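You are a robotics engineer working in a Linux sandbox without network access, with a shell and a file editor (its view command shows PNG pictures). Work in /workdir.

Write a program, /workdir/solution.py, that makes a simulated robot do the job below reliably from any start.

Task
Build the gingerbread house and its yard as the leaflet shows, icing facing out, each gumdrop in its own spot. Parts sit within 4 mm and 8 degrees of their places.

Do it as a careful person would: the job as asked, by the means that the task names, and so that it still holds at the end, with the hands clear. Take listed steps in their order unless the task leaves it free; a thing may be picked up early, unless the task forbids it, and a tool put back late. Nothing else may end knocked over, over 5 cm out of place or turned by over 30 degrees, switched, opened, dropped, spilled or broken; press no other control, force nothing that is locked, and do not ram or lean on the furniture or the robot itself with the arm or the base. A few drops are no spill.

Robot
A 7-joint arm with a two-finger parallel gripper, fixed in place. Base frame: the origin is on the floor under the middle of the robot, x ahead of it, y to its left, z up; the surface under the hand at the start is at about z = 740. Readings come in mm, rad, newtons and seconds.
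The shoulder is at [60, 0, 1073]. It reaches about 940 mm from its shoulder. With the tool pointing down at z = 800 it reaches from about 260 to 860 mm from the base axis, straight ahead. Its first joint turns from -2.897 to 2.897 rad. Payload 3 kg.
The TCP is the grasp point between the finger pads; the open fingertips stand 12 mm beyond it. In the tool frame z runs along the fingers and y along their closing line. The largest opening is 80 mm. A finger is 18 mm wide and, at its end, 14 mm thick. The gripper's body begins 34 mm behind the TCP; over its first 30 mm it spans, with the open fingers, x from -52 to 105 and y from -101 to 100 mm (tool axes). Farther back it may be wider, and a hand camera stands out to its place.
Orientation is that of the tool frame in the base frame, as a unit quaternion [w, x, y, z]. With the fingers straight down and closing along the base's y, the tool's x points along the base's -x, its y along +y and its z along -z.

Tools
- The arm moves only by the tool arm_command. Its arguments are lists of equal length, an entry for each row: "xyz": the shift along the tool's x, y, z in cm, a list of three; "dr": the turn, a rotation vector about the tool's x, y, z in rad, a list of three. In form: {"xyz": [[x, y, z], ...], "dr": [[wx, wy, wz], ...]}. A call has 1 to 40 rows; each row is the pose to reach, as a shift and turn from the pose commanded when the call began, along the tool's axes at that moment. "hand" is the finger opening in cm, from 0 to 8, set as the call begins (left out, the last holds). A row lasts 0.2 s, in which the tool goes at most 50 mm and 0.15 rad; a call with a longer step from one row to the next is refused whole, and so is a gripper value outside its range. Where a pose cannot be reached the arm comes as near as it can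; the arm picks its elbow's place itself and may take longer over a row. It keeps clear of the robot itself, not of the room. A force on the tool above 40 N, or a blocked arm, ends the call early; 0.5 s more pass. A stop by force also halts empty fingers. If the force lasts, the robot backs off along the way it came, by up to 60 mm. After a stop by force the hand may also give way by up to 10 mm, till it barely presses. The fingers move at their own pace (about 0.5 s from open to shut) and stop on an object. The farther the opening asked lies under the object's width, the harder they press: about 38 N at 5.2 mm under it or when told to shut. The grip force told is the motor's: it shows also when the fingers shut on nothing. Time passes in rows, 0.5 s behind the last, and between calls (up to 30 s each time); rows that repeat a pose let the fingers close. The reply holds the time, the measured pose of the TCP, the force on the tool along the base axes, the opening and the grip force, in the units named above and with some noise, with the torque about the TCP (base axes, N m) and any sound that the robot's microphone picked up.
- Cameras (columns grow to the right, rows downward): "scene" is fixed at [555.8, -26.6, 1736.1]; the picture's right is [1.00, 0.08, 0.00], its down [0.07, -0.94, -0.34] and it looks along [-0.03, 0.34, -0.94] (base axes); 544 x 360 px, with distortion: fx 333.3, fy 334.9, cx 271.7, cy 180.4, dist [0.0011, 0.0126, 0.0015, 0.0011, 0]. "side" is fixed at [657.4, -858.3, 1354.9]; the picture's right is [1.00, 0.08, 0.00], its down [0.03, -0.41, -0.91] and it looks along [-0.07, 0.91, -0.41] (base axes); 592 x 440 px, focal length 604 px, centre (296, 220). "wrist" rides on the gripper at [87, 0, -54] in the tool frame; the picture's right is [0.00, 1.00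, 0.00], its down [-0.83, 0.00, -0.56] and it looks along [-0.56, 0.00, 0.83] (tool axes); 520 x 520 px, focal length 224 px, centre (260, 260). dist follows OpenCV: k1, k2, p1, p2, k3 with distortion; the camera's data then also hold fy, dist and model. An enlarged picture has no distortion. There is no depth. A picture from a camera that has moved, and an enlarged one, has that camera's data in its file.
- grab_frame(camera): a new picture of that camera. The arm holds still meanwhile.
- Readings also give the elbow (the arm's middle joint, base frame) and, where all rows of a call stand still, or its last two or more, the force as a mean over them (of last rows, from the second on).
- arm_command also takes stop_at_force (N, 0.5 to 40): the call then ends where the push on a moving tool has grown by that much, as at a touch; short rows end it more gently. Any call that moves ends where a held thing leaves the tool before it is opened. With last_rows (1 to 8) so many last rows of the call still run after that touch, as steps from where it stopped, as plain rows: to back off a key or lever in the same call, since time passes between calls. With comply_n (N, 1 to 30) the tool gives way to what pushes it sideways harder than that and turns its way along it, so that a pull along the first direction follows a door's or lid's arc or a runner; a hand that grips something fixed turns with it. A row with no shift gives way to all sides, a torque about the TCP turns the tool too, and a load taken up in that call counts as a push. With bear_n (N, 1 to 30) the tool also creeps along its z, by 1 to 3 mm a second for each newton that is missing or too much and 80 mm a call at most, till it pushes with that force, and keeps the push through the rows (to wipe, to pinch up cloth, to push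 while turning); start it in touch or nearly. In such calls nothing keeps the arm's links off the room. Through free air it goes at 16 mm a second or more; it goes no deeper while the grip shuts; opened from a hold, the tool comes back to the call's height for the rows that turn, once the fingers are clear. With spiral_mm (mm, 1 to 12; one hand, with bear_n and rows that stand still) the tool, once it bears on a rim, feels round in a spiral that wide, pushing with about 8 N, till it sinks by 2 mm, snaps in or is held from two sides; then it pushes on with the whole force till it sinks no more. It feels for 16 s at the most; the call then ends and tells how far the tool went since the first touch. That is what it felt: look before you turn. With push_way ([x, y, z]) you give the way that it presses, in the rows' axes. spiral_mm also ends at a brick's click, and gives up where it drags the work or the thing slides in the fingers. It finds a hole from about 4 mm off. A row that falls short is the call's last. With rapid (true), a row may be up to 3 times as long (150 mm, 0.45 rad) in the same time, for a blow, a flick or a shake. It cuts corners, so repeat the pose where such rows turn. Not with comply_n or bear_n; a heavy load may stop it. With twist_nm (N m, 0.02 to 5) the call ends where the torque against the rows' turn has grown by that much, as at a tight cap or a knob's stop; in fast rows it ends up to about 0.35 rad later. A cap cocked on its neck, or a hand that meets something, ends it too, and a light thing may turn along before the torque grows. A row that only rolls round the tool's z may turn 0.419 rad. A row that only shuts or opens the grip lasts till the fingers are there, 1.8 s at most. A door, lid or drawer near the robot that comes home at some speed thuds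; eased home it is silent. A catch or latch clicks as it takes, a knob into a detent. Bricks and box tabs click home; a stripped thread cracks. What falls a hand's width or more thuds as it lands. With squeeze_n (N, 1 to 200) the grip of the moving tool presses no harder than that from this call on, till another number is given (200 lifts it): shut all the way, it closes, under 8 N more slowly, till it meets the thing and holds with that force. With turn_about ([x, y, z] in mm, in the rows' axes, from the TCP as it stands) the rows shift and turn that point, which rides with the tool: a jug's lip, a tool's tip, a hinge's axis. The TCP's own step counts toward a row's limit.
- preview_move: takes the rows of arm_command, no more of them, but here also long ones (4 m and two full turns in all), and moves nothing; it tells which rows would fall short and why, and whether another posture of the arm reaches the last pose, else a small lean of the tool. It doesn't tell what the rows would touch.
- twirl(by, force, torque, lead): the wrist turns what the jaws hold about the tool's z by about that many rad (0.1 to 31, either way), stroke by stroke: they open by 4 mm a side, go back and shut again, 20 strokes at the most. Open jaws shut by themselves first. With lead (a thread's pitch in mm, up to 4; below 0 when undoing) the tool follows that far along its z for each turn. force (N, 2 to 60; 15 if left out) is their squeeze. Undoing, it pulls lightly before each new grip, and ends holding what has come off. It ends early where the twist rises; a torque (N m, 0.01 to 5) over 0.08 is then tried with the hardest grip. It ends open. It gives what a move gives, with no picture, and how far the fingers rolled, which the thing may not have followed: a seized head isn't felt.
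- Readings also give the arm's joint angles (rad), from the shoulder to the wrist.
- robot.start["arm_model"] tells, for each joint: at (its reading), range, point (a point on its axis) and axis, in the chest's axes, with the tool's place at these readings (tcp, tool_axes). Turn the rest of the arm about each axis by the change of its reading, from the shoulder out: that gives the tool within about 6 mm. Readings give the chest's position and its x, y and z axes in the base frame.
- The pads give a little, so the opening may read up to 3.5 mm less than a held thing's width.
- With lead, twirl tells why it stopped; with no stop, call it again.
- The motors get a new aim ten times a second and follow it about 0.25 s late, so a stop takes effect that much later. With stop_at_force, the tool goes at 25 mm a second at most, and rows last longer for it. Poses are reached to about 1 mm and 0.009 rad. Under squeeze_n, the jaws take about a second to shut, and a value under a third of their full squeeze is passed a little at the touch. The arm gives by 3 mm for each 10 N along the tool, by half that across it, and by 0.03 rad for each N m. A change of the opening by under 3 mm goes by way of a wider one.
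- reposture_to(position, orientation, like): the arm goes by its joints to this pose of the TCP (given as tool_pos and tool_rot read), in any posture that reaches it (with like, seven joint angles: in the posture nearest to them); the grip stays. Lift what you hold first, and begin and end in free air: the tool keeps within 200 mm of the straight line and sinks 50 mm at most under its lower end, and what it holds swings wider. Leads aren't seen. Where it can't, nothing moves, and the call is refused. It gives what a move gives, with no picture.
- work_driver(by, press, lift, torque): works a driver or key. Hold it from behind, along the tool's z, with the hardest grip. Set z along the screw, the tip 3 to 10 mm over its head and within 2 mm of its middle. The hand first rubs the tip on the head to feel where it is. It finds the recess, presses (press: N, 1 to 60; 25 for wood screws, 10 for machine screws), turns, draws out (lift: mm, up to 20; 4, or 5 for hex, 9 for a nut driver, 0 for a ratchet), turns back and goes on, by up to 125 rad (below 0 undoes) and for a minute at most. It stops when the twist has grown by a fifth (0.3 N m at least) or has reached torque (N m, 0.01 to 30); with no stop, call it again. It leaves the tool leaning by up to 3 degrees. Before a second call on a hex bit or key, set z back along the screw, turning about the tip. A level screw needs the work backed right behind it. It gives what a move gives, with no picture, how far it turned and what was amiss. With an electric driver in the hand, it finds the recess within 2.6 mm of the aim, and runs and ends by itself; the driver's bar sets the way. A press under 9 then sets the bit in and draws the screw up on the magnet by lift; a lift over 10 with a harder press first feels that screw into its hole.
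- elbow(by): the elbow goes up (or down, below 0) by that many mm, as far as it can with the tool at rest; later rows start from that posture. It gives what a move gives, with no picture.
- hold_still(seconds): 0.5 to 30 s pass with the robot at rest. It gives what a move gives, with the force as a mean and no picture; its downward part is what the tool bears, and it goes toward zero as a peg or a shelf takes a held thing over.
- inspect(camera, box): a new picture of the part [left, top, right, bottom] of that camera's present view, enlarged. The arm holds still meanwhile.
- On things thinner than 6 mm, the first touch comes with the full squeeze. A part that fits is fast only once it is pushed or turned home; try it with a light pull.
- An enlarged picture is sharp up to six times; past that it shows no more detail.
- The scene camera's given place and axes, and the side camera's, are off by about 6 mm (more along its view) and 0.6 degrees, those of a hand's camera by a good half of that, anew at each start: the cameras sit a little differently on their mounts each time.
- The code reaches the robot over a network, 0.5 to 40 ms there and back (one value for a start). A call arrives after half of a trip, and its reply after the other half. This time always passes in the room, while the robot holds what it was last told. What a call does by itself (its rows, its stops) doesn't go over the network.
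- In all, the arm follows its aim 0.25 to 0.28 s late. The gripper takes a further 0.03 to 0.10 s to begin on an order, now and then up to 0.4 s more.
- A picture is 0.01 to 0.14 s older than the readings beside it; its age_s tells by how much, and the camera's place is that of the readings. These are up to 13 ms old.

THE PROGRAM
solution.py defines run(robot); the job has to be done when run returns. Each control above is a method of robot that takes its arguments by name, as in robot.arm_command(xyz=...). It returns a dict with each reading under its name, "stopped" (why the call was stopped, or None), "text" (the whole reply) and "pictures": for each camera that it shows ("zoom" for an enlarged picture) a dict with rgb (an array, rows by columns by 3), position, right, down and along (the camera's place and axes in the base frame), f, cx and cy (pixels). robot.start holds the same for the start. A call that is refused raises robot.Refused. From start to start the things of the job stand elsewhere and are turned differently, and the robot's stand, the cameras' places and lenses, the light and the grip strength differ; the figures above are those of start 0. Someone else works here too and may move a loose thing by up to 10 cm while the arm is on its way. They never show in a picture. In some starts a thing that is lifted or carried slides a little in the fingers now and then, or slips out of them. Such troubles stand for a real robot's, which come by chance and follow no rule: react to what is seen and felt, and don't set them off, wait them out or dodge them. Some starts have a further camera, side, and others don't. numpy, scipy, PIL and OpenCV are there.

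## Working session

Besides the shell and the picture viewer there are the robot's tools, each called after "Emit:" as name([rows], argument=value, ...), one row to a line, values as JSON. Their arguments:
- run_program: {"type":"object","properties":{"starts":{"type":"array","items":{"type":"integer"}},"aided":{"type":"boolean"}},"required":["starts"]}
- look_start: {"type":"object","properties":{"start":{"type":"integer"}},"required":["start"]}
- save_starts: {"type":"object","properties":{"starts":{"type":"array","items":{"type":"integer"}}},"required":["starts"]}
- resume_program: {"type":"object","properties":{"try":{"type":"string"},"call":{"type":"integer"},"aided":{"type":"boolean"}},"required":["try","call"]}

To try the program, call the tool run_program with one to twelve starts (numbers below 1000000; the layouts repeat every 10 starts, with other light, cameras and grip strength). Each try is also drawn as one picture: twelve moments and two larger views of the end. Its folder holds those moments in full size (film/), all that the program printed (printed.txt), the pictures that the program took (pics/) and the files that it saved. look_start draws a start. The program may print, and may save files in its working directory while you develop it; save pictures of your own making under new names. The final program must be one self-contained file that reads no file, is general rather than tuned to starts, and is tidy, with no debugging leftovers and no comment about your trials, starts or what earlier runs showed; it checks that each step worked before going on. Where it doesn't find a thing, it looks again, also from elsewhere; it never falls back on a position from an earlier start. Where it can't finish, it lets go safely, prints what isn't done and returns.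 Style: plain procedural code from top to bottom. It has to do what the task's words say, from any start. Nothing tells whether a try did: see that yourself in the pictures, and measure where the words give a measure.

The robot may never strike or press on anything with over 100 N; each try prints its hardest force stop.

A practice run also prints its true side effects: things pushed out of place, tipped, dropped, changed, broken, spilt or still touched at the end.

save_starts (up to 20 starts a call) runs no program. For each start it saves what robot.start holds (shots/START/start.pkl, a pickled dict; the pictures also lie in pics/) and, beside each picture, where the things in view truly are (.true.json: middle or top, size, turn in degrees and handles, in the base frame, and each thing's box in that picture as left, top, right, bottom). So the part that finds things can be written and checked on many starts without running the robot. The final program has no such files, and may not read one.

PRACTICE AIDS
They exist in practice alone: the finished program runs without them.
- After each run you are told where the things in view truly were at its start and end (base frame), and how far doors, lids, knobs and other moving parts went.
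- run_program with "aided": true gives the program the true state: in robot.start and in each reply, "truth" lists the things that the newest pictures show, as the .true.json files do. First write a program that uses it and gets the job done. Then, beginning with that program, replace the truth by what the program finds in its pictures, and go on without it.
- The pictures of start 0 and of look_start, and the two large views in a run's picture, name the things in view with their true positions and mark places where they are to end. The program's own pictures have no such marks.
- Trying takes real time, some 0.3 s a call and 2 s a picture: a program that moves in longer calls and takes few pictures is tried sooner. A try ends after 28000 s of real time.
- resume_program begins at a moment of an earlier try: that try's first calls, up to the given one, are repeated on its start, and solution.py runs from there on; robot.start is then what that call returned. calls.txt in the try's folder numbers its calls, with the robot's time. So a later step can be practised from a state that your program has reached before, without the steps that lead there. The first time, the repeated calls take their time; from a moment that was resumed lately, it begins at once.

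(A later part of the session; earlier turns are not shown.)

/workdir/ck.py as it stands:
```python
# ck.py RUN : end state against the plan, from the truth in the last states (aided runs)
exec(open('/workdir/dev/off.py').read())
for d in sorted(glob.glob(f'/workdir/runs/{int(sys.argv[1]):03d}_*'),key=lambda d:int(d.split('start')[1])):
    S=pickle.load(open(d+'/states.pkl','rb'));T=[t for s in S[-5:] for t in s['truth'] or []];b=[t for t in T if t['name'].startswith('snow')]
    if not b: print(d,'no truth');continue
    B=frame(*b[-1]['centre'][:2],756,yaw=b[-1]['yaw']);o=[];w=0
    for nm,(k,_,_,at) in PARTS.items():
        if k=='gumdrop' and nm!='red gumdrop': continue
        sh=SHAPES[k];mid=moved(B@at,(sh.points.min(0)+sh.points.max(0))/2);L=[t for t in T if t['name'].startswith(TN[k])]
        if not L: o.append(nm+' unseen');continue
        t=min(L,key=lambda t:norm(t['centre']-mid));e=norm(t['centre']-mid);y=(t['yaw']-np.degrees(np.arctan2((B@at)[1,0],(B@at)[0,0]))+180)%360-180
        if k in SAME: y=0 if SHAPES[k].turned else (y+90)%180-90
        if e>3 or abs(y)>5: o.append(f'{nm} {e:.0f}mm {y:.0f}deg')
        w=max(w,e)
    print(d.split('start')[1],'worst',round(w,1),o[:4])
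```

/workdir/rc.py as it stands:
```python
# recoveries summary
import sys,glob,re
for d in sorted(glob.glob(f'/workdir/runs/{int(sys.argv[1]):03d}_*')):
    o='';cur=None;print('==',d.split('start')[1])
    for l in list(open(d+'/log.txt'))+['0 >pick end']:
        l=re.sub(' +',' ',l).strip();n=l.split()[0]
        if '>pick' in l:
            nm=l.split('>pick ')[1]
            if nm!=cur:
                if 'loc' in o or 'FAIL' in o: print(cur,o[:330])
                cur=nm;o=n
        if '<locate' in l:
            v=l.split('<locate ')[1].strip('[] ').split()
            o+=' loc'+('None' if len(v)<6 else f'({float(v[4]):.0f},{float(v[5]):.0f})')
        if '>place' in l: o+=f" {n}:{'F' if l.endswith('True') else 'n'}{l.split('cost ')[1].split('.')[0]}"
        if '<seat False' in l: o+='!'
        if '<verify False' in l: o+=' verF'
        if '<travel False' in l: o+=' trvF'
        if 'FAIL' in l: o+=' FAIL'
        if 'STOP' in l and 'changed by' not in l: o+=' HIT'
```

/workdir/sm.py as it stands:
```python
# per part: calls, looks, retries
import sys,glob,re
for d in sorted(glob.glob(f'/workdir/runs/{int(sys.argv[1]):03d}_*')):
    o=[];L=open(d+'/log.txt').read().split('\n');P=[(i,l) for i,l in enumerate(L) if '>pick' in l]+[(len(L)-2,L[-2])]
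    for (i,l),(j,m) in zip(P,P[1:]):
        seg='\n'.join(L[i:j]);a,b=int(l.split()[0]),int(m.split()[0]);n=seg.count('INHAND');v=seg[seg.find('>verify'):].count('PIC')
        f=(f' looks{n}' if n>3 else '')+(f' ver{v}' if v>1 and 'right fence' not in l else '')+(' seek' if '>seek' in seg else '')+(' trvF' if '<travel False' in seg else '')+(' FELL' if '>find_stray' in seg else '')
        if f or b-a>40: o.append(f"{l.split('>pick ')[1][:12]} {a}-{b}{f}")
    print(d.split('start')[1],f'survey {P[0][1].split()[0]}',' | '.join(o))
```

Emit:
run_program(starts=[33,34,35,38,39,43], aided=true)

```text
start 33: the program ran to its end; ended at 814 s after 507 calls; force stops 0; side effects: none; picture: runs/023_start33/film.png
truly, at the start (base frame, mm): snow board middle [535.0, 147.0, 748.0], turned -42.0 degrees; side wall cookie middle [274.0, 279.0, 778.0], turned -38.0 degrees; gable cookie middle [387.0, 424.0, 803.0], turned -38.0 degrees; roof cookie middle [330.0, 351.0, 786.0], turned -38.0 degrees; fence cookie middle [668.0, -9.0, 766.0], turned -44.0 degrees; peppermint stick middle [746.0, -2.0, 776.0], turned -44.0 degrees; side wall cookie middle [302.0, 315.0, 778.0], turned -38.0 degrees; gable cookie middle [415.0, 460.0, 803.0], turned -38.0 degrees; roof cookie middle [359.0, 387.0, 786.0], turned -38.0 degrees; fence cookie middle [732.0, -72.0, 766.0], turned -44.0 degrees; peppermint stick middle [781.0, -37.0, 776.0], turned -44.0 degrees; door cookie middle [707.0, 37.0, 773.0], turned -44.0 degrees; forked tree cookie middle [752.0, 76.0, 783.0], turned -44.0 degrees; pointed tree cookie middle [816.0, 13.0, 790.0], turned -44.0 degrees; candy chimney middle [865.0, -129.0, 760.0], turned -169.0 degrees; red gumdrop middle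 [522.0, -42.0, 751.0], turned -143.0 degrees
truly, at the end (base frame, mm): snow board middle [535.0, 147.0, 748.0], turned -42.0 degrees; side wall cookie middle [504.0, 224.0, 778.0], turned -132.0 degrees; gable cookie middle [506.0, 160.0, 803.0], turned -42.0 degrees; roof cookie middle [560.0, 172.0, 833.0], turned 48.0 degrees; fence cookie middle [414.0, 141.0, 766.0], turned -42.0 degrees; peppermint stick middle [459.0, 154.0, 776.0], turned 18.0 degrees; side wall cookie middle [570.0, 164.0, 778.0], turned 48.0 degrees; gable cookie middle [567.0, 227.0, 803.0], turned 138.0 degrees; roof cookie middle [513.0, 215.0, 833.0], turned -132.0 degrees; fence cookie middle [496.0, 67.0, 766.0], turned -42.0 degrees; peppermint stick middle [505.0, 112.0, 776.0], turned 18.0 degrees; door cookie middle [499.0, 152.0, 773.0], turned -42.0 degrees; forked tree cookie middle [601.0, 88.0, 783.0], turned -42.0 degrees; pointed tree cookie middle [600.0, 88.0, 800.0], turned 48.0 degrees; candy chimney middle [537.0, 194.0, 877.0], turned 138.0 degrees; red gumdrop middle [416.0, 192.0, 761.0], turned -96.0 degrees
The house and its yard are built.
real 619 cpu 83

start 34: the program ran to its end; ended at 874 s after 615 calls; force stops 0; side effects: none; picture: runs/023_start34/film.png
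truly, at the start (base frame, mm): snow board middle [503.0, 248.0, 748.0], turned 61.0 degrees; side wall cookie middle [182.0, 315.0, 778.0], turned -47.0 degrees; gable cookie middle [317.0, 441.0, 803.0], turned -47.0 degrees; roof cookie middle [249.0, 378.0, 786.0], turned -47.0 degrees; fence cookie middle [549.0, -1.0, 766.0], turned -54.0 degrees; peppermint stick middle [627.0, -5.0, 776.0], turned -54.0 degrees; side wall cookie middle [216.0, 346.0, 778.0], turned -47.0 degrees; gable cookie middle [350.0, 472.0, 803.0], turned -47.0 degrees; roof cookie middle [283.0, 409.0, 786.0], turned -47.0 degrees; fence cookie middle [602.0, -73.0, 766.0], turned -54.0 degrees; peppermint stick middle [656.0, -46.0, 776.0], turned -54.0 degrees; door cookie middle [594.0, 39.0, 773.0], turned -54.0 degrees; forked tree cookie middle [645.0, 70.0, 783.0], turned -54.0 degrees; pointed tree cookie middle [699.0, -2.0, 790.0], turned -54.0 degrees; candy chimney middle [515.0, -103.0, 760.0], turned 130.0 degrees; red gumdrop middle [796.0, -215.0, 751.0], turned 31.0 degrees
truly, at the end (base frame, mm): snow board middle [504.0, 248.0, 748.0], turned 61.0 degrees; side wall cookie middle [437.0, 200.0, 778.0], turned -29.0 degrees; gable cookie middle [498.0, 217.0, 803.0], turned 61.0 degrees; roof cookie middle [474.0, 266.0, 833.0], turned 151.0 degrees; fence cookie middle [538.0, 132.0, 766.0], turned 61.0 degrees; peppermint stick middle [516.0, 172.0, 776.0], turned -28.0 degrees; side wall cookie middle [480.0, 278.0, 778.0], turned 151.0 degrees; gable cookie middle [419.0, 260.0, 803.0], turned -119.0 degrees; roof cookie middle [443.0, 210.0, 833.0], turned -29.0 degrees; fence cookie middle [591.0, 229.0, 766.0], turned 61.0 degrees; peppermint stick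 middle [545.0, 226.0, 776.0], turned -29.0 degrees; door cookie middle [507.0, 212.0, 773.0], turned 61.0 degrees; forked tree cookie middle [545.0, 326.0, 783.0], turned 61.0 degrees; pointed tree cookie middle [545.0, 326.0, 800.0], turned -29.0 degrees; candy chimney middle [457.0, 239.0, 877.0], turned -119.0 degrees; red gumdrop middle [490.0, 122.0, 761.0], turned 152.0 degrees
The house and its yard are built.
real 719 cpu 80

start 35: the program ran to its end; ended at 884 s after 549 calls; force stops 0; side effects: none; picture: runs/023_start35/film.png
truly, at the start (base frame, mm): snow board middle [506.0, 257.0, 748.0], turned -46.0 degrees; side wall cookie middle [253.0, 366.0, 778.0], turned -46.0 degrees; gable cookie middle [385.0, 495.0, 803.0], turned -46.0 degrees; roof cookie middle [319.0, 431.0, 786.0], turned -46.0 degrees; fence cookie middle [654.0, 86.0, 766.0], turned -48.0 degrees; peppermint stick middle [732.0, 89.0, 776.0], turned -48.0 degrees; side wall cookie middle [286.0, 399.0, 778.0], turned -46.0 degrees; gable cookie middle [418.0, 527.0, 803.0], turned -46.0 degrees; roof cookie middle [352.0, 463.0, 786.0], turned -46.0 degrees; fence cookie middle [714.0, 19.0, 766.0], turned -48.0 degrees; peppermint stick middle [766.0, 52.0, 776.0], turned -48.0 degrees; door cookie middle [695.0, 130.0, 773.0], turned -48.0 degrees; forked tree cookie middle [743.0, 166.0, 783.0], turned -48.0 degrees; pointed tree cookie middle [804.0, 99.0, 790.0], turned -48.0 degrees; candy chimney middle [601.0, -118.0, 760.0], turned -150.0 degrees; red gumdrop middle [300.0, 207.0, 751.0], turned 5.0 degrees
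truly, at the end (base frame, mm): snow board middle [506.0, 257.0, 748.0], turned -46.0 degrees; side wall cookie middle [480.0, 335.0, 778.0], turned -137.0 degrees; gable cookie middle [478.0, 271.0, 803.0], turned -46.0 degrees; roof cookie middle [533.0, 280.0, 833.0], turned 44.0 degrees; fence cookie middle [385.0, 259.0, 766.0], turned -46.0 degrees; peppermint stick middle [430.0, 268.0, 776.0], turned 14.0 degrees; side wall cookie middle [541.0, 271.0, 778.0], turned 44.0 degrees; gable cookie middle [543.0, 334.0, 803.0], turned 134.0 degrees; roof cookie middle [489.0, 326.0, 833.0], turned -136.0 degrees; fence cookie middle [461.0, 180.0, 766.0], turned -46.0 degrees; peppermint stick middle [473.0, 223.0, 776.0], turned 14.0 degrees; door cookie middle [470.0, 264.0, 773.0], turned -46.0 degrees; forked tree cookie middle [566.0, 193.0, 783.0], turned -46.0 degrees; pointed tree cookie middle [566.0, 193.0, 800.0], turned 44.0 degrees; candy chimney middle [511.0, 302.0, 877.0], turned -46.0 degrees; red gumdrop middle [390.0, 308.0, 761.0], turned 107.0 degrees
The house and its yard are built.
real 706 cpu 99

start 38: the program ran to its end; ended at 775 s after 487 calls; force stops 0; side effects: none; picture: runs/023_start38/film.png
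truly, at the start (base frame, mm): snow board middle [357.0, 573.0, 748.0], turned 93.0 degrees; side wall cookie middle [134.0, 334.0, 778.0], turned 3.0 degrees; gable cookie middle [125.0, 518.0, 803.0], turned 3.0 degrees; roof cookie middle [130.0, 426.0, 786.0], turned 3.0 degrees; fence cookie middle [544.0, 375.0, 766.0], turned -2.0 degrees; peppermint stick middle [596.0, 433.0, 776.0], turned -2.0 degrees; side wall cookie middle [132.0, 380.0, 778.0], turned 3.0 degrees; gable cookie middle [123.0, 564.0, 803.0], turned 3.0 degrees; roof cookie middle [127.0, 472.0, 786.0], turned 3.0 degrees; fence cookie middle [634.0, 371.0, 766.0], turned -2.0 degrees; peppermint stick middle [646.0, 431.0, 776.0], turned -2.0 degrees; door cookie middle [541.0, 435.0, 773.0], turned -2.0 degrees; forked tree cookie middle [549.0, 495.0, 783.0], turned -2.0 degrees; pointed tree cookie middle [639.0, 491.0, 790.0], turned -2.0 degrees; candy chimney middle [727.0, 392.0, 760.0], turned 27.0 degrees; red gumdrop middle [559.0, 577.0, 751.0], turned -12.0 degrees
truly, at the end (base frame, mm): snow board middle [357.0, 573.0, 748.0], turned 93.0 degrees; side wall cookie middle [326.0, 497.0, 778.0], turned 3.0 degrees; gable cookie middle [369.0, 543.0, 803.0], turned 93.0 degrees; roof cookie middle [322.0, 572.0, 833.0], turned -177.0 degrees; fence cookie middle [447.0, 492.0, 766.0], turned 93.0 degrees; peppermint stick middle [407.0, 514.0, 776.0], turned 33.0 degrees; side wall cookie middle [322.0, 586.0, 778.0], turned -177.0 degrees; gable cookie middle [279.0, 538.0, 803.0], turned -87.0 degrees; roof cookie middle [326.0, 509.0, 833.0], turned 3.0 degrees; fence cookie middle [442.0, 601.0, 766.0], turned 93.0 degrees; peppermint stick middle [404.0, 576.0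, 776.0], turned 63.0 degrees; door cookie middle [380.0, 544.0, 773.0], turned 93.0 degrees; forked tree cookie middle [353.0, 661.0, 783.0], turned 93.0 degrees; pointed tree cookie middle [354.0, 660.0, 800.0], turned -177.0 degrees; candy chimney middle [324.0, 541.0, 877.0], turned 93.0 degrees; red gumdrop middle [411.0, 457.0, 761.0], turned -159.0 degrees
The house and its yard are built.
real 627 cpu 86

start 39: the program ran to its end; ended at 783 s after 520 calls; force stops 0; side effects: none; picture: runs/023_start39/film.png
truly, at the start (base frame, mm): snow board middle [528.0, 238.0, 748.0], turned 146.0 degrees; side wall cookie middle [301.0, 389.0, 778.0], turned -45.0 degrees; gable cookie middle [432.0, 518.0, 803.0], turned -45.0 degrees; roof cookie middle [367.0, 454.0, 786.0], turned -45.0 degrees; fence cookie middle [764.0, 62.0, 766.0], turned -21.0 degrees; peppermint stick middle [833.0, 100.0, 776.0], turned -21.0 degrees; side wall cookie middle [334.0, 421.0, 778.0], turned -45.0 degrees; gable cookie middle [465.0, 551.0, 803.0], turned -45.0 degrees; roof cookie middle [399.0, 486.0, 786.0], turned -45.0 degrees; fence cookie middle [848.0, 30.0, 766.0], turned -21.0 degrees; peppermint stick middle [879.0, 82.0, 776.0], turned -21.0 degrees; door cookie middle [781.0, 120.0, 773.0], turned -21.0 degrees; forked tree cookie middle [808.0, 174.0, 783.0], turned -21.0 degrees; pointed tree cookie middle [892.0, 142.0, 790.0], turned -21.0 degrees; candy chimney middle [647.0, -58.0, 760.0], turned 39.0 degrees; red gumdrop middle [610.0, 13.0, 751.0], turned 51.0 degrees
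truly, at the end (base frame, mm): snow board middle [528.0, 239.0, 748.0], turned 147.0 degrees; side wall cookie middle [571.0, 168.0, 778.0], turned 57.0 degrees; gable cookie middle [559.0, 231.0, 803.0], turned 147.0 degrees; roof cookie middle [508.0, 211.0, 833.0], turned -123.0 degrees; fence cookie middle [646.0, 264.0, 766.0], turned -33.0 degrees; peppermint stick middle [605.0, 244.0, 776.0], turned -94.0 degrees; side wall cookie middle [496.0, 217.0, 778.0], turned -123.0 degrees; gable cookie middle [509.0, 155.0, 803.0], turned -33.0 degrees; roof cookie middle [560.0, 175.0, 833.0], turned 57.0 degrees; fence cookie middle [555.0, 324.0, 766.0], turned 146.0 degrees; peppermint stick middle [553.0, 279.0, 776.0], turned -124.0 degrees; door cookie middle [564.0, 239.0, 773.0], turned 146.0 degrees; forked tree cookie middle [455.0, 288.0, 783.0], turned -33.0 degrees; pointed tree cookie middle [454.0, 288.0, 800.0], turned -123.0 degrees; candy chimney middle [534.0, 193.0, 877.0], turned 147.0 degrees; red gumdrop middle [654.0, 214.0, 761.0], turned 78.0 degrees
The house and its yard are built.
real 591 cpu 56

start 43: the program ran to its end; ended at 847 s after 558 calls; force stops 0; side effects: none; picture: runs/023_start43/film.png
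truly, at the start (base frame, mm): snow board middle [535.0, 148.0, 748.0], turned -42.0 degrees; side wall cookie middle [274.0, 279.0, 778.0], turned -38.0 degrees; gable cookie middle [387.0, 424.0, 803.0], turned -38.0 degrees; roof cookie middle [330.0, 351.0, 786.0], turned -38.0 degrees; fence cookie middle [668.0, -9.0, 766.0], turned -44.0 degrees; peppermint stick middle [746.0, -2.0, 776.0], turned -44.0 degrees; side wall cookie middle [302.0, 315.0, 778.0], turned -38.0 degrees; gable cookie middle [415.0, 460.0, 803.0], turned -38.0 degrees; roof cookie middle [359.0, 388.0, 786.0], turned -38.0 degrees; fence cookie middle [732.0, -72.0, 766.0], turned -44.0 degrees; peppermint stick middle [781.0, -37.0, 776.0], turned -44.0 degrees; door cookie middle [707.0, 37.0, 773.0], turned -44.0 degrees; forked tree cookie middle [752.0, 76.0, 783.0], turned -44.0 degrees; pointed tree cookie middle [816.0, 13.0, 790.0], turned -44.0 degrees; candy chimney middle [865.0, -129.0, 760.0], turned -169.0 degrees; red gumdrop middle [522.0, -42.0, 751.0], turned -143.0 degrees
truly, at the end (base frame, mm): snow board middle [537.0, 148.0, 748.0], turned -43.0 degrees; side wall cookie middle [506.0, 225.0, 778.0], turned -133.0 degrees; gable cookie middle [508.0, 161.0, 803.0], turned -43.0 degrees; roof cookie middle [563.0, 173.0, 833.0], turned 47.0 degrees; fence cookie middle [416.0, 143.0, 766.0], turned -43.0 degrees; peppermint stick middle [460.0, 155.0, 776.0], turned 17.0 degrees; side wall cookie middle [571.0, 164.0, 778.0], turned 47.0 degrees; gable cookie middle [570.0, 227.0, 803.0], turned 137.0 degrees; roof cookie middle [516.0, 216.0, 833.0], turned -133.0 degrees; fence cookie middle [496.0, 68.0, 766.0], turned -43.0 degrees; peppermint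 stick middle [506.0, 113.0, 776.0], turned 16.0 degrees; door cookie middle [501.0, 154.0, 773.0], turned -43.0 degrees; forked tree cookie middle [601.0, 88.0, 783.0], turned -43.0 degrees; pointed tree cookie middle [601.0, 88.0, 800.0], turned 47.0 degrees; candy chimney middle [539.0, 194.0, 877.0], turned -43.0 degrees; red gumdrop middle [417.0, 193.0, 761.0], turned 53.0 degrees
The house and its yard are built.
real 643 cpu 74
```

```bash
cd /workdir && ls && ls runs 2>/dev/null | tail -20; wc -l src/*.py; cat mk.sh
```

```text
ck.py
dev
lg.py
mk.sh
mont.py
pics
rc.py
rs.py
runs
shots
show.py
slides.py
sm.py
solution.py
src
start0
v
020_start25
021_start24
022_start30
022_start31
022_start32
022_start33
022_start34
022_start35
022_start36
022_start37
022_start38
022_start39
022_start43
022_start48
023_start33
023_start34
023_start35
023_start38
023_start39
023_start43
  276 src/1_kit.py
  300 src/2_see.py
  166 src/3_move.py
  132 src/4_find.py
  160 src/4_stray.py
  518 src/5_build.py
 1552 total
#!/bin/sh
# mk.sh [clean | extra files...]
cd /workdir
if [ "$1" = clean ]; then cat src/*.py > solution.py; else cat src/*.py dev/debug.py "$@" > solution.py; fi
python3 -c "exec(open('solution.py').read())" && wc -l solution.py
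```

```bash
cd /workdir && python3 sm.py 23; python3 rc.py 23; python3 ck.py 23
```

```text
33 survey 38 door 136-171 ver2 | green gumdro 195-230 seek | chimney 322-349 looks4
34 survey 34 back gable 34-178 looks19 | door 262-304 ver3
35 survey 34 door 145-178 ver2 | left fence 447-478 ver3 | right fence 478-523 looks4 FELL | left fence 523-549 looks4
38 survey 36 door 134-167 ver3 | purple gumdr 167-203 seek
39 survey 34 door 138-175 ver4 | yellow gumdr 224-254 looks4
43 survey 36 door 142-175 ver2 | green gumdro 200-232 looks4 | red gumdrop 255-283 looks4 | right fence 520-558 looks4
== 33
== 34
== 35
right fence 478 486:F3 loc(-11,1)
== 38
== 39
== 43
33 worst 2.0 []
34 worst 2.0 []
35 worst 1.3 []
38 worst 1.8 []
39 worst 1.4 []
43 worst 1.1 []
```

```bash
cd /workdir && cat src/1_kit.py src/2_see.py
```

```text
"""Build the gingerbread house and its yard.

The kit is described by the outlines of its parts.  Things are found by colour, then measured by fitting
their outlines to the edges in the hand camera's pictures.  Lengths are in mm, poses are 4 x 4 matrices.
"""
import contextlib
import itertools
from types import SimpleNamespace

import cv2
import numpy as np
from numpy.linalg import inv, norm
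from scipy import ndimage
from scipy.optimize import least_squares
from scipy.spatial.transform import Rotation


# ---------------------------------------------------------------- poses

def frame(x=0, y=0, z=0, yaw=0, pitch=0, roll=0):
    """A pose from a place and from turns in degrees."""
    pose = np.eye(4)
    pose[:3, :3] = Rotation.from_euler("ZYX", [yaw, pitch, roll], degrees=True).as_matrix()
    pose[:3, 3] = x, y, z
    return pose


def as_pose(step):
    """A pose from six numbers: a shift and a rotation vector."""
    pose = np.eye(4)
    pose[:3, :3] = Rotation.from_rotvec(step[3:]).as_matrix()
    pose[:3, 3] = step[:3]
    return pose


def as_step(pose):
    return np.r_[pose[:3, 3], Rotation.from_matrix(pose[:3, :3]).as_rotvec()]


def moved(pose, points):
    return np.asarray(points, float) @ pose[:3, :3].T + pose[:3, 3]


def raised(pose, height):
    return frame(z=height) @ pose


def backed(tool, distance):
    """A tool pose drawn back as steeply as it can be without a shift along the fingers' closing line."""
    return frame(*distance * unit([0, 0, 1] - tool[2, 1] * tool[:3, 1])) @ tool


def upright(pose):
    return frame(*pose[:3, 3], yaw=np.degrees(np.arctan2(pose[1, 0], pose[0, 0])))


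def nearest_axis(vector):
    return np.eye(3)[abs(vector).argmax()] * np.sign(vector)


def unit(vectors):
    return vectors / (norm(vectors, axis=-1, keepdims=True) + 1e-12)


def apart(first, second):
    """The distance and the angle in degrees between two poses."""
    step = as_step(inv(first) @ second)
    return norm(step[:3]), np.degrees(norm(step[3:]))


# ---------------------------------------------------------------- shapes

CELL = 0.5      # grid of a shape's distance map
BORDER = 15     # how far that map reaches beyond the outline
BEVEL = 0.6     # radius of the parts' edges


def mirrored(half):
    return list(half) + [(-x, z) for x, z in reversed(half) if x > 0]


def arc(x, y, radius, start, end, count):
    angles = np.radians(np.linspace(start, end, count))
    return [(round(x + radius * np.cos(a), 6), y + radius * np.sin(a)) for a in angles]


def rectangle(x, y, width, height):
    return [(x + a * width / 2, y + b * height / 2) for a, b in ((1, -1), (1, 1), (-1, 1), (-1, -1))]


def circle(x, y, diameter):
    return arc(x, y, diameter / 2, 0, 342, 20)


def rounded(width, height, radius):
    corners = rectangle(0, 0, width - 2 * radius, height - 2 * radius)
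    return [p for k, (x, y) in enumerate(corners) for p in arc(x, y, radius, 90 * k - 90, 90 * k, 4)]


def spaced(start, end, spacing):
    count = max(1, int(round(norm(end - start) / spacing)))
    return start + (end - start) * ((np.arange(count) + 0.5) / count)[:, None]


def sides(outline):
    """Start, end, direction and outward normal of each side of an anticlockwise outline in x and z."""
    corners = np.insert(np.array(outline, float), 1, 0, axis=1)
    ends = np.roll(corners, -1, axis=0)
    ways = unit(ends - corners)
    return list(zip(corners, ends, ways, np.cross([0, 1, 0], ways)))


def solid(outline, thickness, turned, at):
    corners = np.array(outline, float)
    low, high = corners.min(0), corners.max(0)
    inside = np.zeros(((high - low + 2 * BORDER) / CELL + 1).astype(int)[::-1], np.uint8)
    cv2.fillPoly(inside, [np.round((corners - low + BORDER) / CELL).astype(np.int32)], 1)
    field = ndimage.distance_transform_edt(1 - inside) - ndimage.distance_transform_edt(inside) + inside
    return SimpleNamespace(field=field.T * CELL, turned=turned, at=at, edges=None,
                           low=np.insert(low, 1, -thickness / 2), high=np.insert(high, 1, thickness / 2))


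def slab(outline, thickness=6.75, at=np.eye(4), spacing=2.5, holes=()):
    """An outline in x and z with a thickness along y.  An edge sample is a point, a direction and two normals."""
    shape = solid(outline, thickness, False, at)
    back = np.array([0, 1.0, 0])
    rims, edges = sides(outline), []
    for k, (start, end, way, out) in enumerate(rims):
        for face in (back, -back):
            edges += [(p + face * thickness / 2, way, out, face) for p in spaced(start, end, spacing)]
        before = rims[k - 1][3]
        if before @ way < -0.4:
            across = back * (thickness / 2 - 1)
            edges += [(p, back, out, before) for p in spaced(start - across, start + across, spacing / 3)]
    for hole in holes:
        for start, end, way, _ in sides(hole):
            edges += [(p - back * thickness / 2, way, -back, -back) for p in spaced(start, end, 3)]
    shape.edges = np.array(edges) @ at[:3, :3].T
    shape.edges[:, 0] += at[:3, 3]
    shape.points = shape.edges[:, 0]
    return shape


def lathed(profile):
    """A convex profile of radii and heights, turned about z."""
    shape = solid(mirrored(profile), 2 * max(r for r, _ in profile), True, np.eye(4))
    shape.points = np.array([(x, y, z) for r, z in profile for x, y in arc(0, 0, r, 0, 350, 36)])
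    return shape


def plate(width, depth, radius, holes=()):
    """A board that lies on the table, with its origin in the middle of its top."""
    return slab(rounded(width, depth, radius), PLATE, frame(z=-PLATE / 2, roll=-90), 5, holes)


def tabbed(half_tab, half_outline):
    return slab(mirrored([(half_tab - 1.2, -TAB), (half_tab, 1.2 - TAB), (half_tab, 0)] + half_outline))


def distance(shape, points):
    """The signed distance from a shape to points given in the axes of its outline."""
    x, y, z = np.moveaxis(points, -1, 0)
    flat = np.stack([np.hypot(x, y) if shape.turned else x, z], -1)
    cells = (flat - shape.low[::2] + BORDER) / CELL
    kept = np.clip(cells, 0, np.array(shape.field.shape) - 1)
    index = np.round(kept).astype(int)
    beside = shape.field[index[..., 0], index[..., 1]] + norm(cells - kept, axis=-1) * CELL
    if shape.turned:
        return beside
    before = abs(y) - shape.high[1]
    return np.where((beside > 0) & (before > 0), np.hypot(beside, before), np.maximum(beside, before))


def near_to(points, cloud):
    return points[((points > cloud.min(0) - BORDER) & (points < cloud.max(0) + BORDER)).all(1)]


def gap(these, those):
    """The least distance between two lists of shapes with their poses, up to BORDER."""
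    least = BORDER
    clouds = [[moved(pose, shape.points) for shape, pose in solids] for solids in (these, those)]
    for solids, own, other in ((these, *clouds), (those, *reversed(clouds))):
        points = near_to(np.vstack(other), np.vstack(own))
        for (shape, pose), cloud in zip(solids, own):
            near = near_to(points, cloud) if len(points) else ()
            if len(near):
                least = min(least, distance(shape, moved(inv(pose @ shape.at), near)).min())
    return least


def hidden(points, eye, solids):
    """Which points lie behind one of the solids as seen from the eye."""
    covered = np.zeros(len(points), bool)
    for shape, pose in solids:
        inward = inv(pose @ shape.at)
        start = moved(inward, points)
        ray = moved(inward, eye) - start + 1e-9
        crossings = np.sort([(shape.low - start) / ray, (shape.high - start) / ray], axis=0)
        enter, leave = crossings[0].max(1).clip(0), crossings[1].min(1).clip(max=1)
        hit = (enter < leave) & ~covered
        if hit.any():
            along = np.linspace(enter[hit], leave[hit], 30)[..., None]
            covered[hit] = distance(shape, start[hit] + along * ray[hit]).min(0) < -0.6
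    return covered


# ---------------------------------------------------------------- the kit and the leaflet's plan
# A part stands upright along its z with its icing toward -y.  Its origin is at the shoulder over its tab,
# or at its foot if it has no tab.

PLATE = 16
TAB = 9.6
RIDGE = 104
ROOF = 80.5
HOUSE = frame(-30, 35)
RACKS = "house rack", "yard rack"
STANDS = "board", *RACKS
SPOTS = {"purple": 75, "green": 34, "yellow": -7, "red": -48}

HOLES = ([rectangle(-30, y, 60.4, 7.4) for y in (80, -10)] + [rectangle(x, 35, 7.4, 52.4) for x in (-74.5, 14.5)]
         + [rectangle(x, -86, 40.4, 7.4) for x in (-85, 25)] + [circle(x, -47, 10.5) for x in (-61, 1)]
         + [rectangle(-30, -20.5, 20.4, 7.4), rectangle(88, 0, 36.4, 7.4)]
         + [circle(-118, y, 21) for y in SPOTS.values()])

BRANCHES = [(29.7, 0), (16.3, 35.9), (23.8, 35.9), (9.7, 63.5)]

SHAPES = {
    "board": plate(270.8, 200.6, 9, HOLES),
    "house rack": plate(150.2, 270.6, 5),
    "yard rack": plate(176.6, 170.6, 5),
    "leaflet": slab(rectangle(0, 150, 420, 297), 6, frame(roll=-30) @ frame(y=3), 8),
    "gable": tabbed(30, [(47.7, 0), (47.7, 34.5), (55.8, 34.5), (68.3, 46.8), (63.8, 51.3), (58.1, 45.6), (0, 103.7)]),
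    "wall": tabbed(26, [(40.8, 0), (40.8, 53.6)]),
    "door": tabbed(10, [(14.7, 0)] + arc(0, 27.8, 14.7, 0, 90, 9)),
    "fence": tabbed(20, [(29.8, 0), (29.8, 21.6), (22.5, 30), (15, 21), (7.5, 30), (0, 21)]),
    "forked tree": tabbed(18, BRANCHES + [(5.2, 63.5), (4.1, 62), (4.1, 35.4)]),
    "pointed tree": slab(mirrored([(4.1, 36.3), (4.1, 1.5), (5.2, 0)] + BRANCHES + [(14.8, 63.5), (0, 87.7)])),
    "roof": slab(rectangle(0, ROOF / 2, 117.5, ROOF)),
    "chimney": slab(mirrored([(0, 13.5), (13.2, 0), (15.8, 0), (15.8, 40.6)]), 21.7),
    "stick": lathed([(3.8, -10)] + [(5, z) for z in np.linspace(-8.8, 48.8, 12)] + [(3.8, 50)]),
    "gumdrop": lathed([(8.6, 0), (9.7, 1.1), (9.4, 7), (8.9, 13), (7.7, 17), (5.2, 19.8), (2.5, 20.8), (0.3, 21)]),
}


def roof_place(yaw):
    return HOUSE @ frame(z=RIDGE, yaw=yaw, roll=-45) @ frame(0, -3.5, -ROOF - 1)


# name: kind, the rack that holds it, its place in that rack, its place on the board
PARTS = {
    "back gable": ("gable", "house rack", frame(0, 115), HOUSE @ frame(0, 45, yaw=180)),
    "front gable": ("gable", "house rack", frame(0, 69), HOUSE @ frame(0, -45)),
    "left wall": ("wall", "house rack", frame(0, -115), HOUSE @ frame(-44.5, yaw=-90)),
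    "right wall": ("wall", "house rack", frame(0, -69), HOUSE @ frame(44.5, yaw=90)),
    "door": ("door", "yard rack", frame(-50, 0), HOUSE @ frame(0, -55.5)),
    **{f"{colour} gumdrop": ("gumdrop", None, None, frame(-118, y, -5)) for colour, y in SPOTS.items()},
    "left roof": ("roof", "house rack", frame(0, 23, -10), roof_place(-90)),
    "right roof": ("roof", "house rack", frame(0, -23, -10), roof_place(90)),
    "chimney": ("chimney", None, None, HOUSE @ frame(z=101)),
    "forked tree": ("forked tree", "yard rack", frame(-45, 60), frame(88, 0)),
    "pointed tree": ("pointed tree", "yard rack", frame(45, 60, -10), frame(88, 0, yaw=-90)),
    "left stick": ("stick", "yard rack", frame(5, 0), frame(-61, -47)),
    "right stick": ("stick", "yard rack", frame(55, 0), frame(1, -47)),
    "left fence": ("fence", "yard rack", frame(-45, -60), frame(-85, -86)),
    "right fence": ("fence", "yard rack", frame(45, -60), frame(25, -86)),
}

# The hand, in the tool's axes.
FINGER = slab([(0, 12), (0, -6), (9, -6), (18, -22), (12, -23), (12, -34), (27, -34), (27, -23), (14.3, -5),
               (14.3, 12)], 18.5, frame(yaw=90))
PALM = slab(mirrored([(32, -100), (21, -42), (18, -34)]), 202, spacing=5)
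FITTINGS = [slab(rectangle(-41, -67, 22, 35), 32),
            slab([(84, -79), (105, -66), (90, -48), (70, -62), (74, -69), (25, -87), (25, -96)], 24),
            lathed([(55, z) for z in range(-270, -99, 17)])]
# The forearm, in axes at the wrist: x toward the elbow and z along the wrist's hinge.
FOREARM = [lathed([(60, z) for z in range(-55, 116, 17)] + [(45, 130)]), slab(rectangle(130, 80, 200, 80), 80, spacing=8)]


# ---------------------------------------------------------------- where things are believed to be

def kind_of(name):
    return PARTS[name][0] if name in PARTS else name


def shape_of(name):
    return SHAPES[kind_of(name)]


def pose_of(cell, name):
    """cell.things holds, for each known thing, what carries it and its pose on that."""
    if name == "hand":
        return cell.tool
    carrier, pose = cell.things[name]
    return pose if carrier is None else pose_of(cell, carrier) @ pose


def carried_by(cell, carrier):
    return [name for name, (holder, _) in cell.things.items() if holder == carrier]


def solids_but(cell, names):
    return [(shape_of(name), pose_of(cell, name)) for name in cell.things if name not in names]


def fingers(tool, opening):
    return [(FINGER, tool @ frame(yaw=yaw) @ frame(y=opening / 2)) for yaw in (0, 180)]


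def whole_hand(tool, opening):
    return fingers(tool, opening) + [(shape, tool) for shape in [PALM] + FITTINGS]


# ---------------------------------------------------------------- pictures

def camera_pose(picture):
    axes = Rotation.from_matrix(np.c_[picture["right"], picture["down"], picture["along"]])
    return as_pose(np.r_[picture["position"], axes.as_rotvec()])


def make_view(picture, pose, hand=()):
    smooth = cv2.GaussianBlur(np.asarray(picture["rgb"], np.float32), (0, 0), 0.8)
    slopes = [cv2.Sobel(smooth, -1, dx, 1 - dx, scale=1 / 8) for dx in (1, 0)]
    return SimpleNamespace(rgb=smooth, slopes=slopes, pose=pose, hand=list(hand), focal=picture["f"],
                           centre=np.array([picture["cx"], picture["cy"]]) - 0.5)


def project(view, points):
    local = moved(inv(view.pose), points)
    return local[..., :2] / np.maximum(local[..., 2:], 1e-3) * view.focal + view.centre


def sample(image, pixels, outside=0):
    pixels = np.clip(pixels, -9, 9999).astype(np.float32)
    return cv2.remap(image, pixels, None, cv2.INTER_LINEAR, borderValue=outside)


def look(cell, points=None):
    """A picture from the hand camera, enlarged round the given points."""
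    pose, lens = cell.tool @ cell.mount, cell.robot.start["pictures"]["wrist"]
    size = min(np.shape(lens["rgb"])[:2])
    middle, half = np.full(2, size / 2), size / 2
    if points is not None:
        wide = SimpleNamespace(pose=pose, focal=lens["f"], centre=np.array([lens["cx"], lens["cy"]]))
        pixels = project(wide, points).clip(0, size)
        half = np.clip(np.ptp(pixels, axis=0).max() / 2 + 25, size / 8, half)
        middle = np.clip((pixels.min(0) + pixels.max(0)) / 2, half, size - half)
    reply = cell.robot.inspect(camera="wrist", box=np.r_[middle - half, middle + half].clip(0, size).tolist())
    hand = fingers(cell.tool @ frame(1, 0, 1), cell.reply["width"] - 1) + [(PALM, cell.tool @ frame(2, 0, 2))]
    return make_view(reply["pictures"]["zoom"], pose, hand)


def overview(cell):
    """An undistorted picture from the fixed camera over the table."""
    rows, columns = np.shape(cell.robot.start["pictures"]["scene"]["rgb"])[:2]
    picture = cell.robot.inspect(camera="scene", box=[0, 0, columns, rows])["pictures"]["zoom"]
    return make_view(picture, camera_pose(picture))


# ---------------------------------------------------------------- finding things by colour
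# A colour is log(red / green) and log(blue / green), less the table's: a stretch from pale to deep, and a spread.

COLOURS = {
    "table": ((0.02, 0.02), (0.13, -0.18), 0.09),
    "snow": ((0.16, 0.17), (0.22, 0.11), 0.06),
    "cream": ((0.19, 0.09), (0.28, -0.02), 0.06),
    "wood": ((0.31, -0.08), (0.5, -0.38), 0.08),
    "brown": ((0.6, -0.2), (1.1, -0.6), 0.16),
    "fir": ((-0.15, -0.4), (-0.45, -0.65), 0.14),
    "red": ((0.85, 0.05), (1.9, 0.1), 0.22),
    "green": ((-0.5, -0.4), (-1.3, -1.1), 0.2),
    "yellow": ((0.34, -0.8), (0.5, -2.4), 0.22),
    "purple": ((0.45, 0.55), (0.95, 1.25), 0.2),
}


def grid(xs, ys, z):
    return np.array([(x, y, z) for x in xs for y in ys], float)


def ring(width, depth, z, spacing=40):
    corners = np.array([(x, y, z) for x, y in rectangle(0, 0, width, depth)])
    return np.vstack([spaced(a, b, spacing) for a, b in zip(corners, np.roll(corners, 1, axis=0))])


def on_leaflet(xs, ups):
    return moved(frame(roll=60), grid(xs, ups, 0))


# name: least score, search grid, turns to try, and points of the thing with their colour and their weight
PATTERNS = {
    "board": (0.7, 6, range(0, 180, 5), [
        ("snow", ring(254, 184, 0), 0.4), ("table", ring(300, 230, -8), 0.4),
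        ("snow", grid((-50, 0, 50), (-30, 30), 0), 0.2)]),
    "house rack": (0.58, 6, range(0, 180, 5), [
        ("wood", ring(136, 256, 0), 0.35), ("table", ring(174, 294, -8), 0.35),
        ("brown", grid((-30, 30), range(-115, 116, 46), 35), 0.3)]),
    "yard rack": (0.65, 6, range(0, 360, 6), [
        ("wood", ring(162, 156, 0), 0.45), ("table", ring(200, 194, -8), 0.4),
        ("fir", grid((-55, -35, 35, 55), (60,), 25), 0.15)]),
    "leaflet": (0.7, 8, range(0, 360, 4), [
        ("snow", on_leaflet(range(-200, 201, 50), (8,)), 0.35),
        ("snow", on_leaflet((-202, -100, 0, 100, 202), (95, 180)), 0.15),
        ("table", grid(range(-200, 201, 80), (-16,), 0), 0.35), ("table", on_leaflet((-226, 226), (8,)), 0.15)]),
    "chimney": (0.65, 3, range(0, 180, 15), [
        ("cream", grid((-11, 0, 11), (-6, 6), 41), 0.7), ("cream", ring(46, 36, 41, 14), -0.7),
        ("table", ring(90, 90, 20, 30), 0.3)]),
    **{f"{colour} gumdrop": (0.65, 3, (0,), [
        (colour, grid((-4, 0, 4), (-4, 0, 4), 10), 0.7), (colour, ring(36, 36, 10, 12), -0.7),
        ("table", ring(44, 44, 10, 14), 0.3)]) for colour in SPOTS},
}


def likeness(view, colour):
    """How well each pixel matches a colour, from 0 to 1.  The table is the greenest large area in view."""
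    logs = np.log(view.rgb + 4)
    tint = logs[..., ::2] - logs[..., 1:2]
    lit = cv2.blur(tint, (5, 5))[view.rgb[..., 1] >= np.percentile(view.rgb[..., 1], 25)]
    greenness = -lit @ [0.62, 0.38]
    pale, deep, spread = COLOURS[colour]
    tint = tint - np.median(lit[greenness >= np.percentile(greenness, 80)], axis=0) - pale
    stretch = np.subtract(deep, pale)
    off = tint - np.clip(tint @ stretch / (stretch @ stretch), 0, 1)[..., None] * stretch
    return (1 / (1 + (norm(off, axis=-1) / spread) ** 4)).astype(np.float32)


def covered_by(view, solids):
    mask = np.zeros(view.rgb.shape[:2], np.uint8)
    for shape, pose in solids:
        points = moved(pose, shape.points)
        points = points[moved(inv(view.pose), points)[:, 2] > 5]
        if len(points):
            cv2.fillConvexPoly(mask, cv2.convexHull(project(view, points).astype(np.int32)), 1)
    return mask > 0


def guesses(view, name, middle, reach, others):
    """The poses round a point at which a thing's colours match a view best, each with its score."""
    _, step, turns, pattern = PATTERNS[name]
    known = covered_by(view, others + view.hand)
    size = 2 * reach // step + 1
    pad = int(max(norm(points[:, :2], axis=1).max() for _, points, _ in pattern) / step) + 2
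    ticks = (np.arange(size + 2 * pad) - pad) * step - reach
    floor = np.stack(np.meshgrid(ticks, ticks, [0], indexing="ij"), -1)[:, :, 0] + middle
    layers = []
    for colour, points, weight in pattern:
        match = np.where(known, np.float32(0.2), likeness(view, colour))
        for height in np.unique(points[:, 2]):
            layer = sample(match, project(view, floor + [0, 0, height]), 0.2) * (weight / len(points))
            layers.append((layer, points[points[:, 2] == height]))
    best, best_turn = np.zeros((size, size), np.float32), np.zeros((size, size))
    for turn in turns:
        score = np.zeros_like(best)
        for layer, points in layers:
            for i, j, _ in np.round(moved(frame(yaw=turn), points) / step).astype(int) + pad:
                score += layer[i:i + size, j:j + size]
        best_turn[score > best] = turn
        best = np.maximum(best, score)
    floor = floor[pad:-pad, pad:-pad]
    for _ in range(2):
        peak = np.unravel_index(best.argmax(), best.shape)
        yield best[peak], frame(*floor[peak], yaw=best_turn[peak])
        best[norm(floor - floor[peak], axis=-1) < 12 * step] = 0


# ---------------------------------------------------------------- measuring things by their edges

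def slab_edges(shape, eye):
    """Points, directions and weights of the edges that face the eye.  Creases count less than silhouettes."""
    point, way, first, second = np.moveaxis(shape.edges, 1, 0)
    sight = unit(eye - point)
    facing = np.stack([(first * sight).sum(1), (second * sight).sum(1)])
    cosine = (first * second).sum(1, keepdims=True)
    crease = (facing.min(0) > 0.03) & (cosine[:, 0] < 0.99)
    grazed = unit(np.cross(way, sight))
    grazed *= np.sign((grazed * (first + second)).sum(1, keepdims=True))
    out = np.where((facing.min(0) > 0.03)[:, None], unit(first + second), grazed)
    point = point + BEVEL * (out - (first + second) / (1 + cosine))
    seen = facing.max(0) > 0.03
    return point[seen], way[seen], np.where(crease, 0.3, 1)[seen]


def lathed_edges(shape, eye):
    """Points, directions and weights along the silhouette of a turned shape."""
    ahead = unit(shape.points.mean(0) - eye)
    rays = shape.points - eye
    flat = rays @ np.linalg.svd(ahead[None])[2][1:].T / (rays @ ahead)[:, None]
    hull = cv2.convexHull((1000 * flat).astype(np.float32), returnPoints=False).ravel()
    hull = np.r_[hull, hull[0]]
    length = np.r_[0, np.cumsum(norm(np.diff(flat[hull], axis=0), axis=1))]
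    stations = np.linspace(0, length[-1], 60, endpoint=False)
    point = np.stack([np.interp(stations, length, axis) for axis in shape.points[hull].T], -1)
    return point, unit(np.roll(point, 1, axis=0) - np.roll(point, -1, axis=0)), np.ones(len(point))


def edge_profiles(view, members, pose, others, span):
    """For each edge sample in sight: how strong an edge the picture has across it, pixel by pixel, how many
    pixels it moves with each of the pose's six freedoms, and its weight.  span is how far the pose may be off."""
    eye, found = view.pose[:3, 3], []
    for shape, at in members:
        point, way, weight = (lathed_edges if shape.turned else slab_edges)(shape, moved(inv(pose @ at), eye))
        found.append((moved(at, point), way @ at[:3, :3].T, weight))
    local, way, weight = (np.concatenate(column) for column in zip(*found))
    pixel = project(view, moved(pose, local))
    seen = ((pixel > 3) & (pixel < np.array(view.rgb.shape[1::-1]) - 4)).all(1)
    seen[seen] = ~hidden(moved(pose, local[seen]), eye, view.hand + others + [(s, pose @ at) for s, at in members])
    if not seen.any():
        return None
    local, way, weight, pixel = local[seen], way[seen], weight[seen], pixel[seen]
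    along = unit(project(view, moved(pose, local + 0.1 * way)) - pixel)
    across = along[:, ::-1] * [-1, 1]
    rates = np.stack([((project(view, moved(pose @ as_pose(step), local)) - pixel) * across).sum(1) / 1e-4
                      for step in 1e-4 * np.eye(6)], -1)
    reach = int(min(norm(rates * span, axis=1).max() * 1.5, 150)) + 6
    line = pixel[:, None] + np.arange(-reach, reach + 1)[:, None] * across[:, None]
    slope = np.stack([sample(image, line) for image in view.slopes], -1)
    strength = (norm(np.einsum("nscd,nd->nsc", slope, across), axis=-1)
                - 0.7 * norm(np.einsum("nscd,nd->nsc", slope, along), axis=-1)).clip(0)
    brightness = sample(view.rgb, line[:, reach - 3:reach + 4]).mean((1, 2))
    return strength / (1.5 + 0.04 * brightness)[:, None], rates, weight


def best_shift(profiles, span):
    """The step within the span, on a grid, that lays the most samples on edges."""
    steps = np.array(list(itertools.product(*[np.linspace(-s, s, 13) if s else [0] for s in span])))
    score = 0
    for strength, rates, weight in profiles:
        blur = np.median(norm(rates * span, axis=1)) / 12 + 0.5
        offsets = np.arange(-int(3 * blur), int(3 * blur) + 1)
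        response = ndimage.grey_dilation(strength / (1 + strength), structure=-0.1 * (offsets[None] / blur) ** 2)
        index = np.round(steps @ rates.T + strength.shape[1] // 2).astype(int).clip(0, strength.shape[1] - 1)
        score = score + response[np.arange(len(weight)), index] @ weight
    return steps[np.argmax(score - 0.3 * norm(steps / (span + 1e-9), axis=1))]


def nearest_edges(strength, window):
    """The offset in pixels and the clearness, from 0 to 1, of the best edge near the middle of each profile."""
    left, middle, right = strength[:, :-2], strength[:, 1:-1], strength[:, 2:]
    offsets = np.arange(middle.shape[1]) - middle.shape[1] // 2
    clear = middle / (1 + middle) * ((middle > left) & (middle >= right))
    chosen = np.arange(len(middle)), np.argmax(clear ** 2 * np.exp(-0.5 * (offsets / window) ** 2), axis=1)
    fraction = 0.5 * (right - left)[chosen] / np.maximum((2 * middle - left - right)[chosen], 1e-6)
    return offsets[chosen[1]] + fraction.clip(-0.5, 0.5), clear[chosen]


def freedoms(x=0, y=0, z=0, roll=0, pitch=0, yaw=0):
    return np.r_[x, y, z, np.radians([roll, pitch, yaw])]


def fit(views, members, pose, others, span, play=None, telling=(1, 1, 1)):
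    """Fit a rigid group of shapes to views.  The pose is searched within span, then refined within play.
    Returns the pose and the share of the edges in sight that were found.  For that share, an edge counts
    the more, the more it tells about shifts along the telling axes."""
    play = span if play is None else play
    searching, rounds, share = span.any(), 3, 0
    while rounds:
        profiles = [edge_profiles(view, members, pose, others, span * searching) for view in views]
        profiles = [profile for profile in profiles if profile]
        if sum(len(weight) for _, _, weight in profiles) < 12:
            return pose, 0
        rates, weight = (np.concatenate([profile[k] for profile in profiles]) for k in (1, 2))
        if searching:
            pose = pose @ as_pose(best_shift(profiles, span))
            span = span / 3
            searching = np.median(norm(rates * span, axis=1)) > 2
            continue
        offset, clear = np.concatenate([nearest_edges(profile[0], rounds) for profile in profiles], axis=1)
        slopes, step = rates * play, np.zeros(6)
        for scale in (rounds, 1, 0.7, 0.5, 0.5):
            trust = weight * clear ** 2 / (1 + ((offset - slopes @ step) / scale) ** 2)
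            step = np.linalg.solve(slopes.T * trust @ slopes + np.eye(6), slopes.T * trust @ offset)
        pose = pose @ as_pose(step * play)
        near = np.maximum(1.2, 0.4 * norm(rates[:, :3], axis=1))
        share = np.average(np.clip(5 * clear - 1.5, 0, 1) * np.exp(-((offset - slopes @ step) / near) ** 2),
                           weights=weight * (0.1 + norm(unit(rates[:, :3]) * telling, axis=1)))
        rounds -= 1
    return pose, share
```

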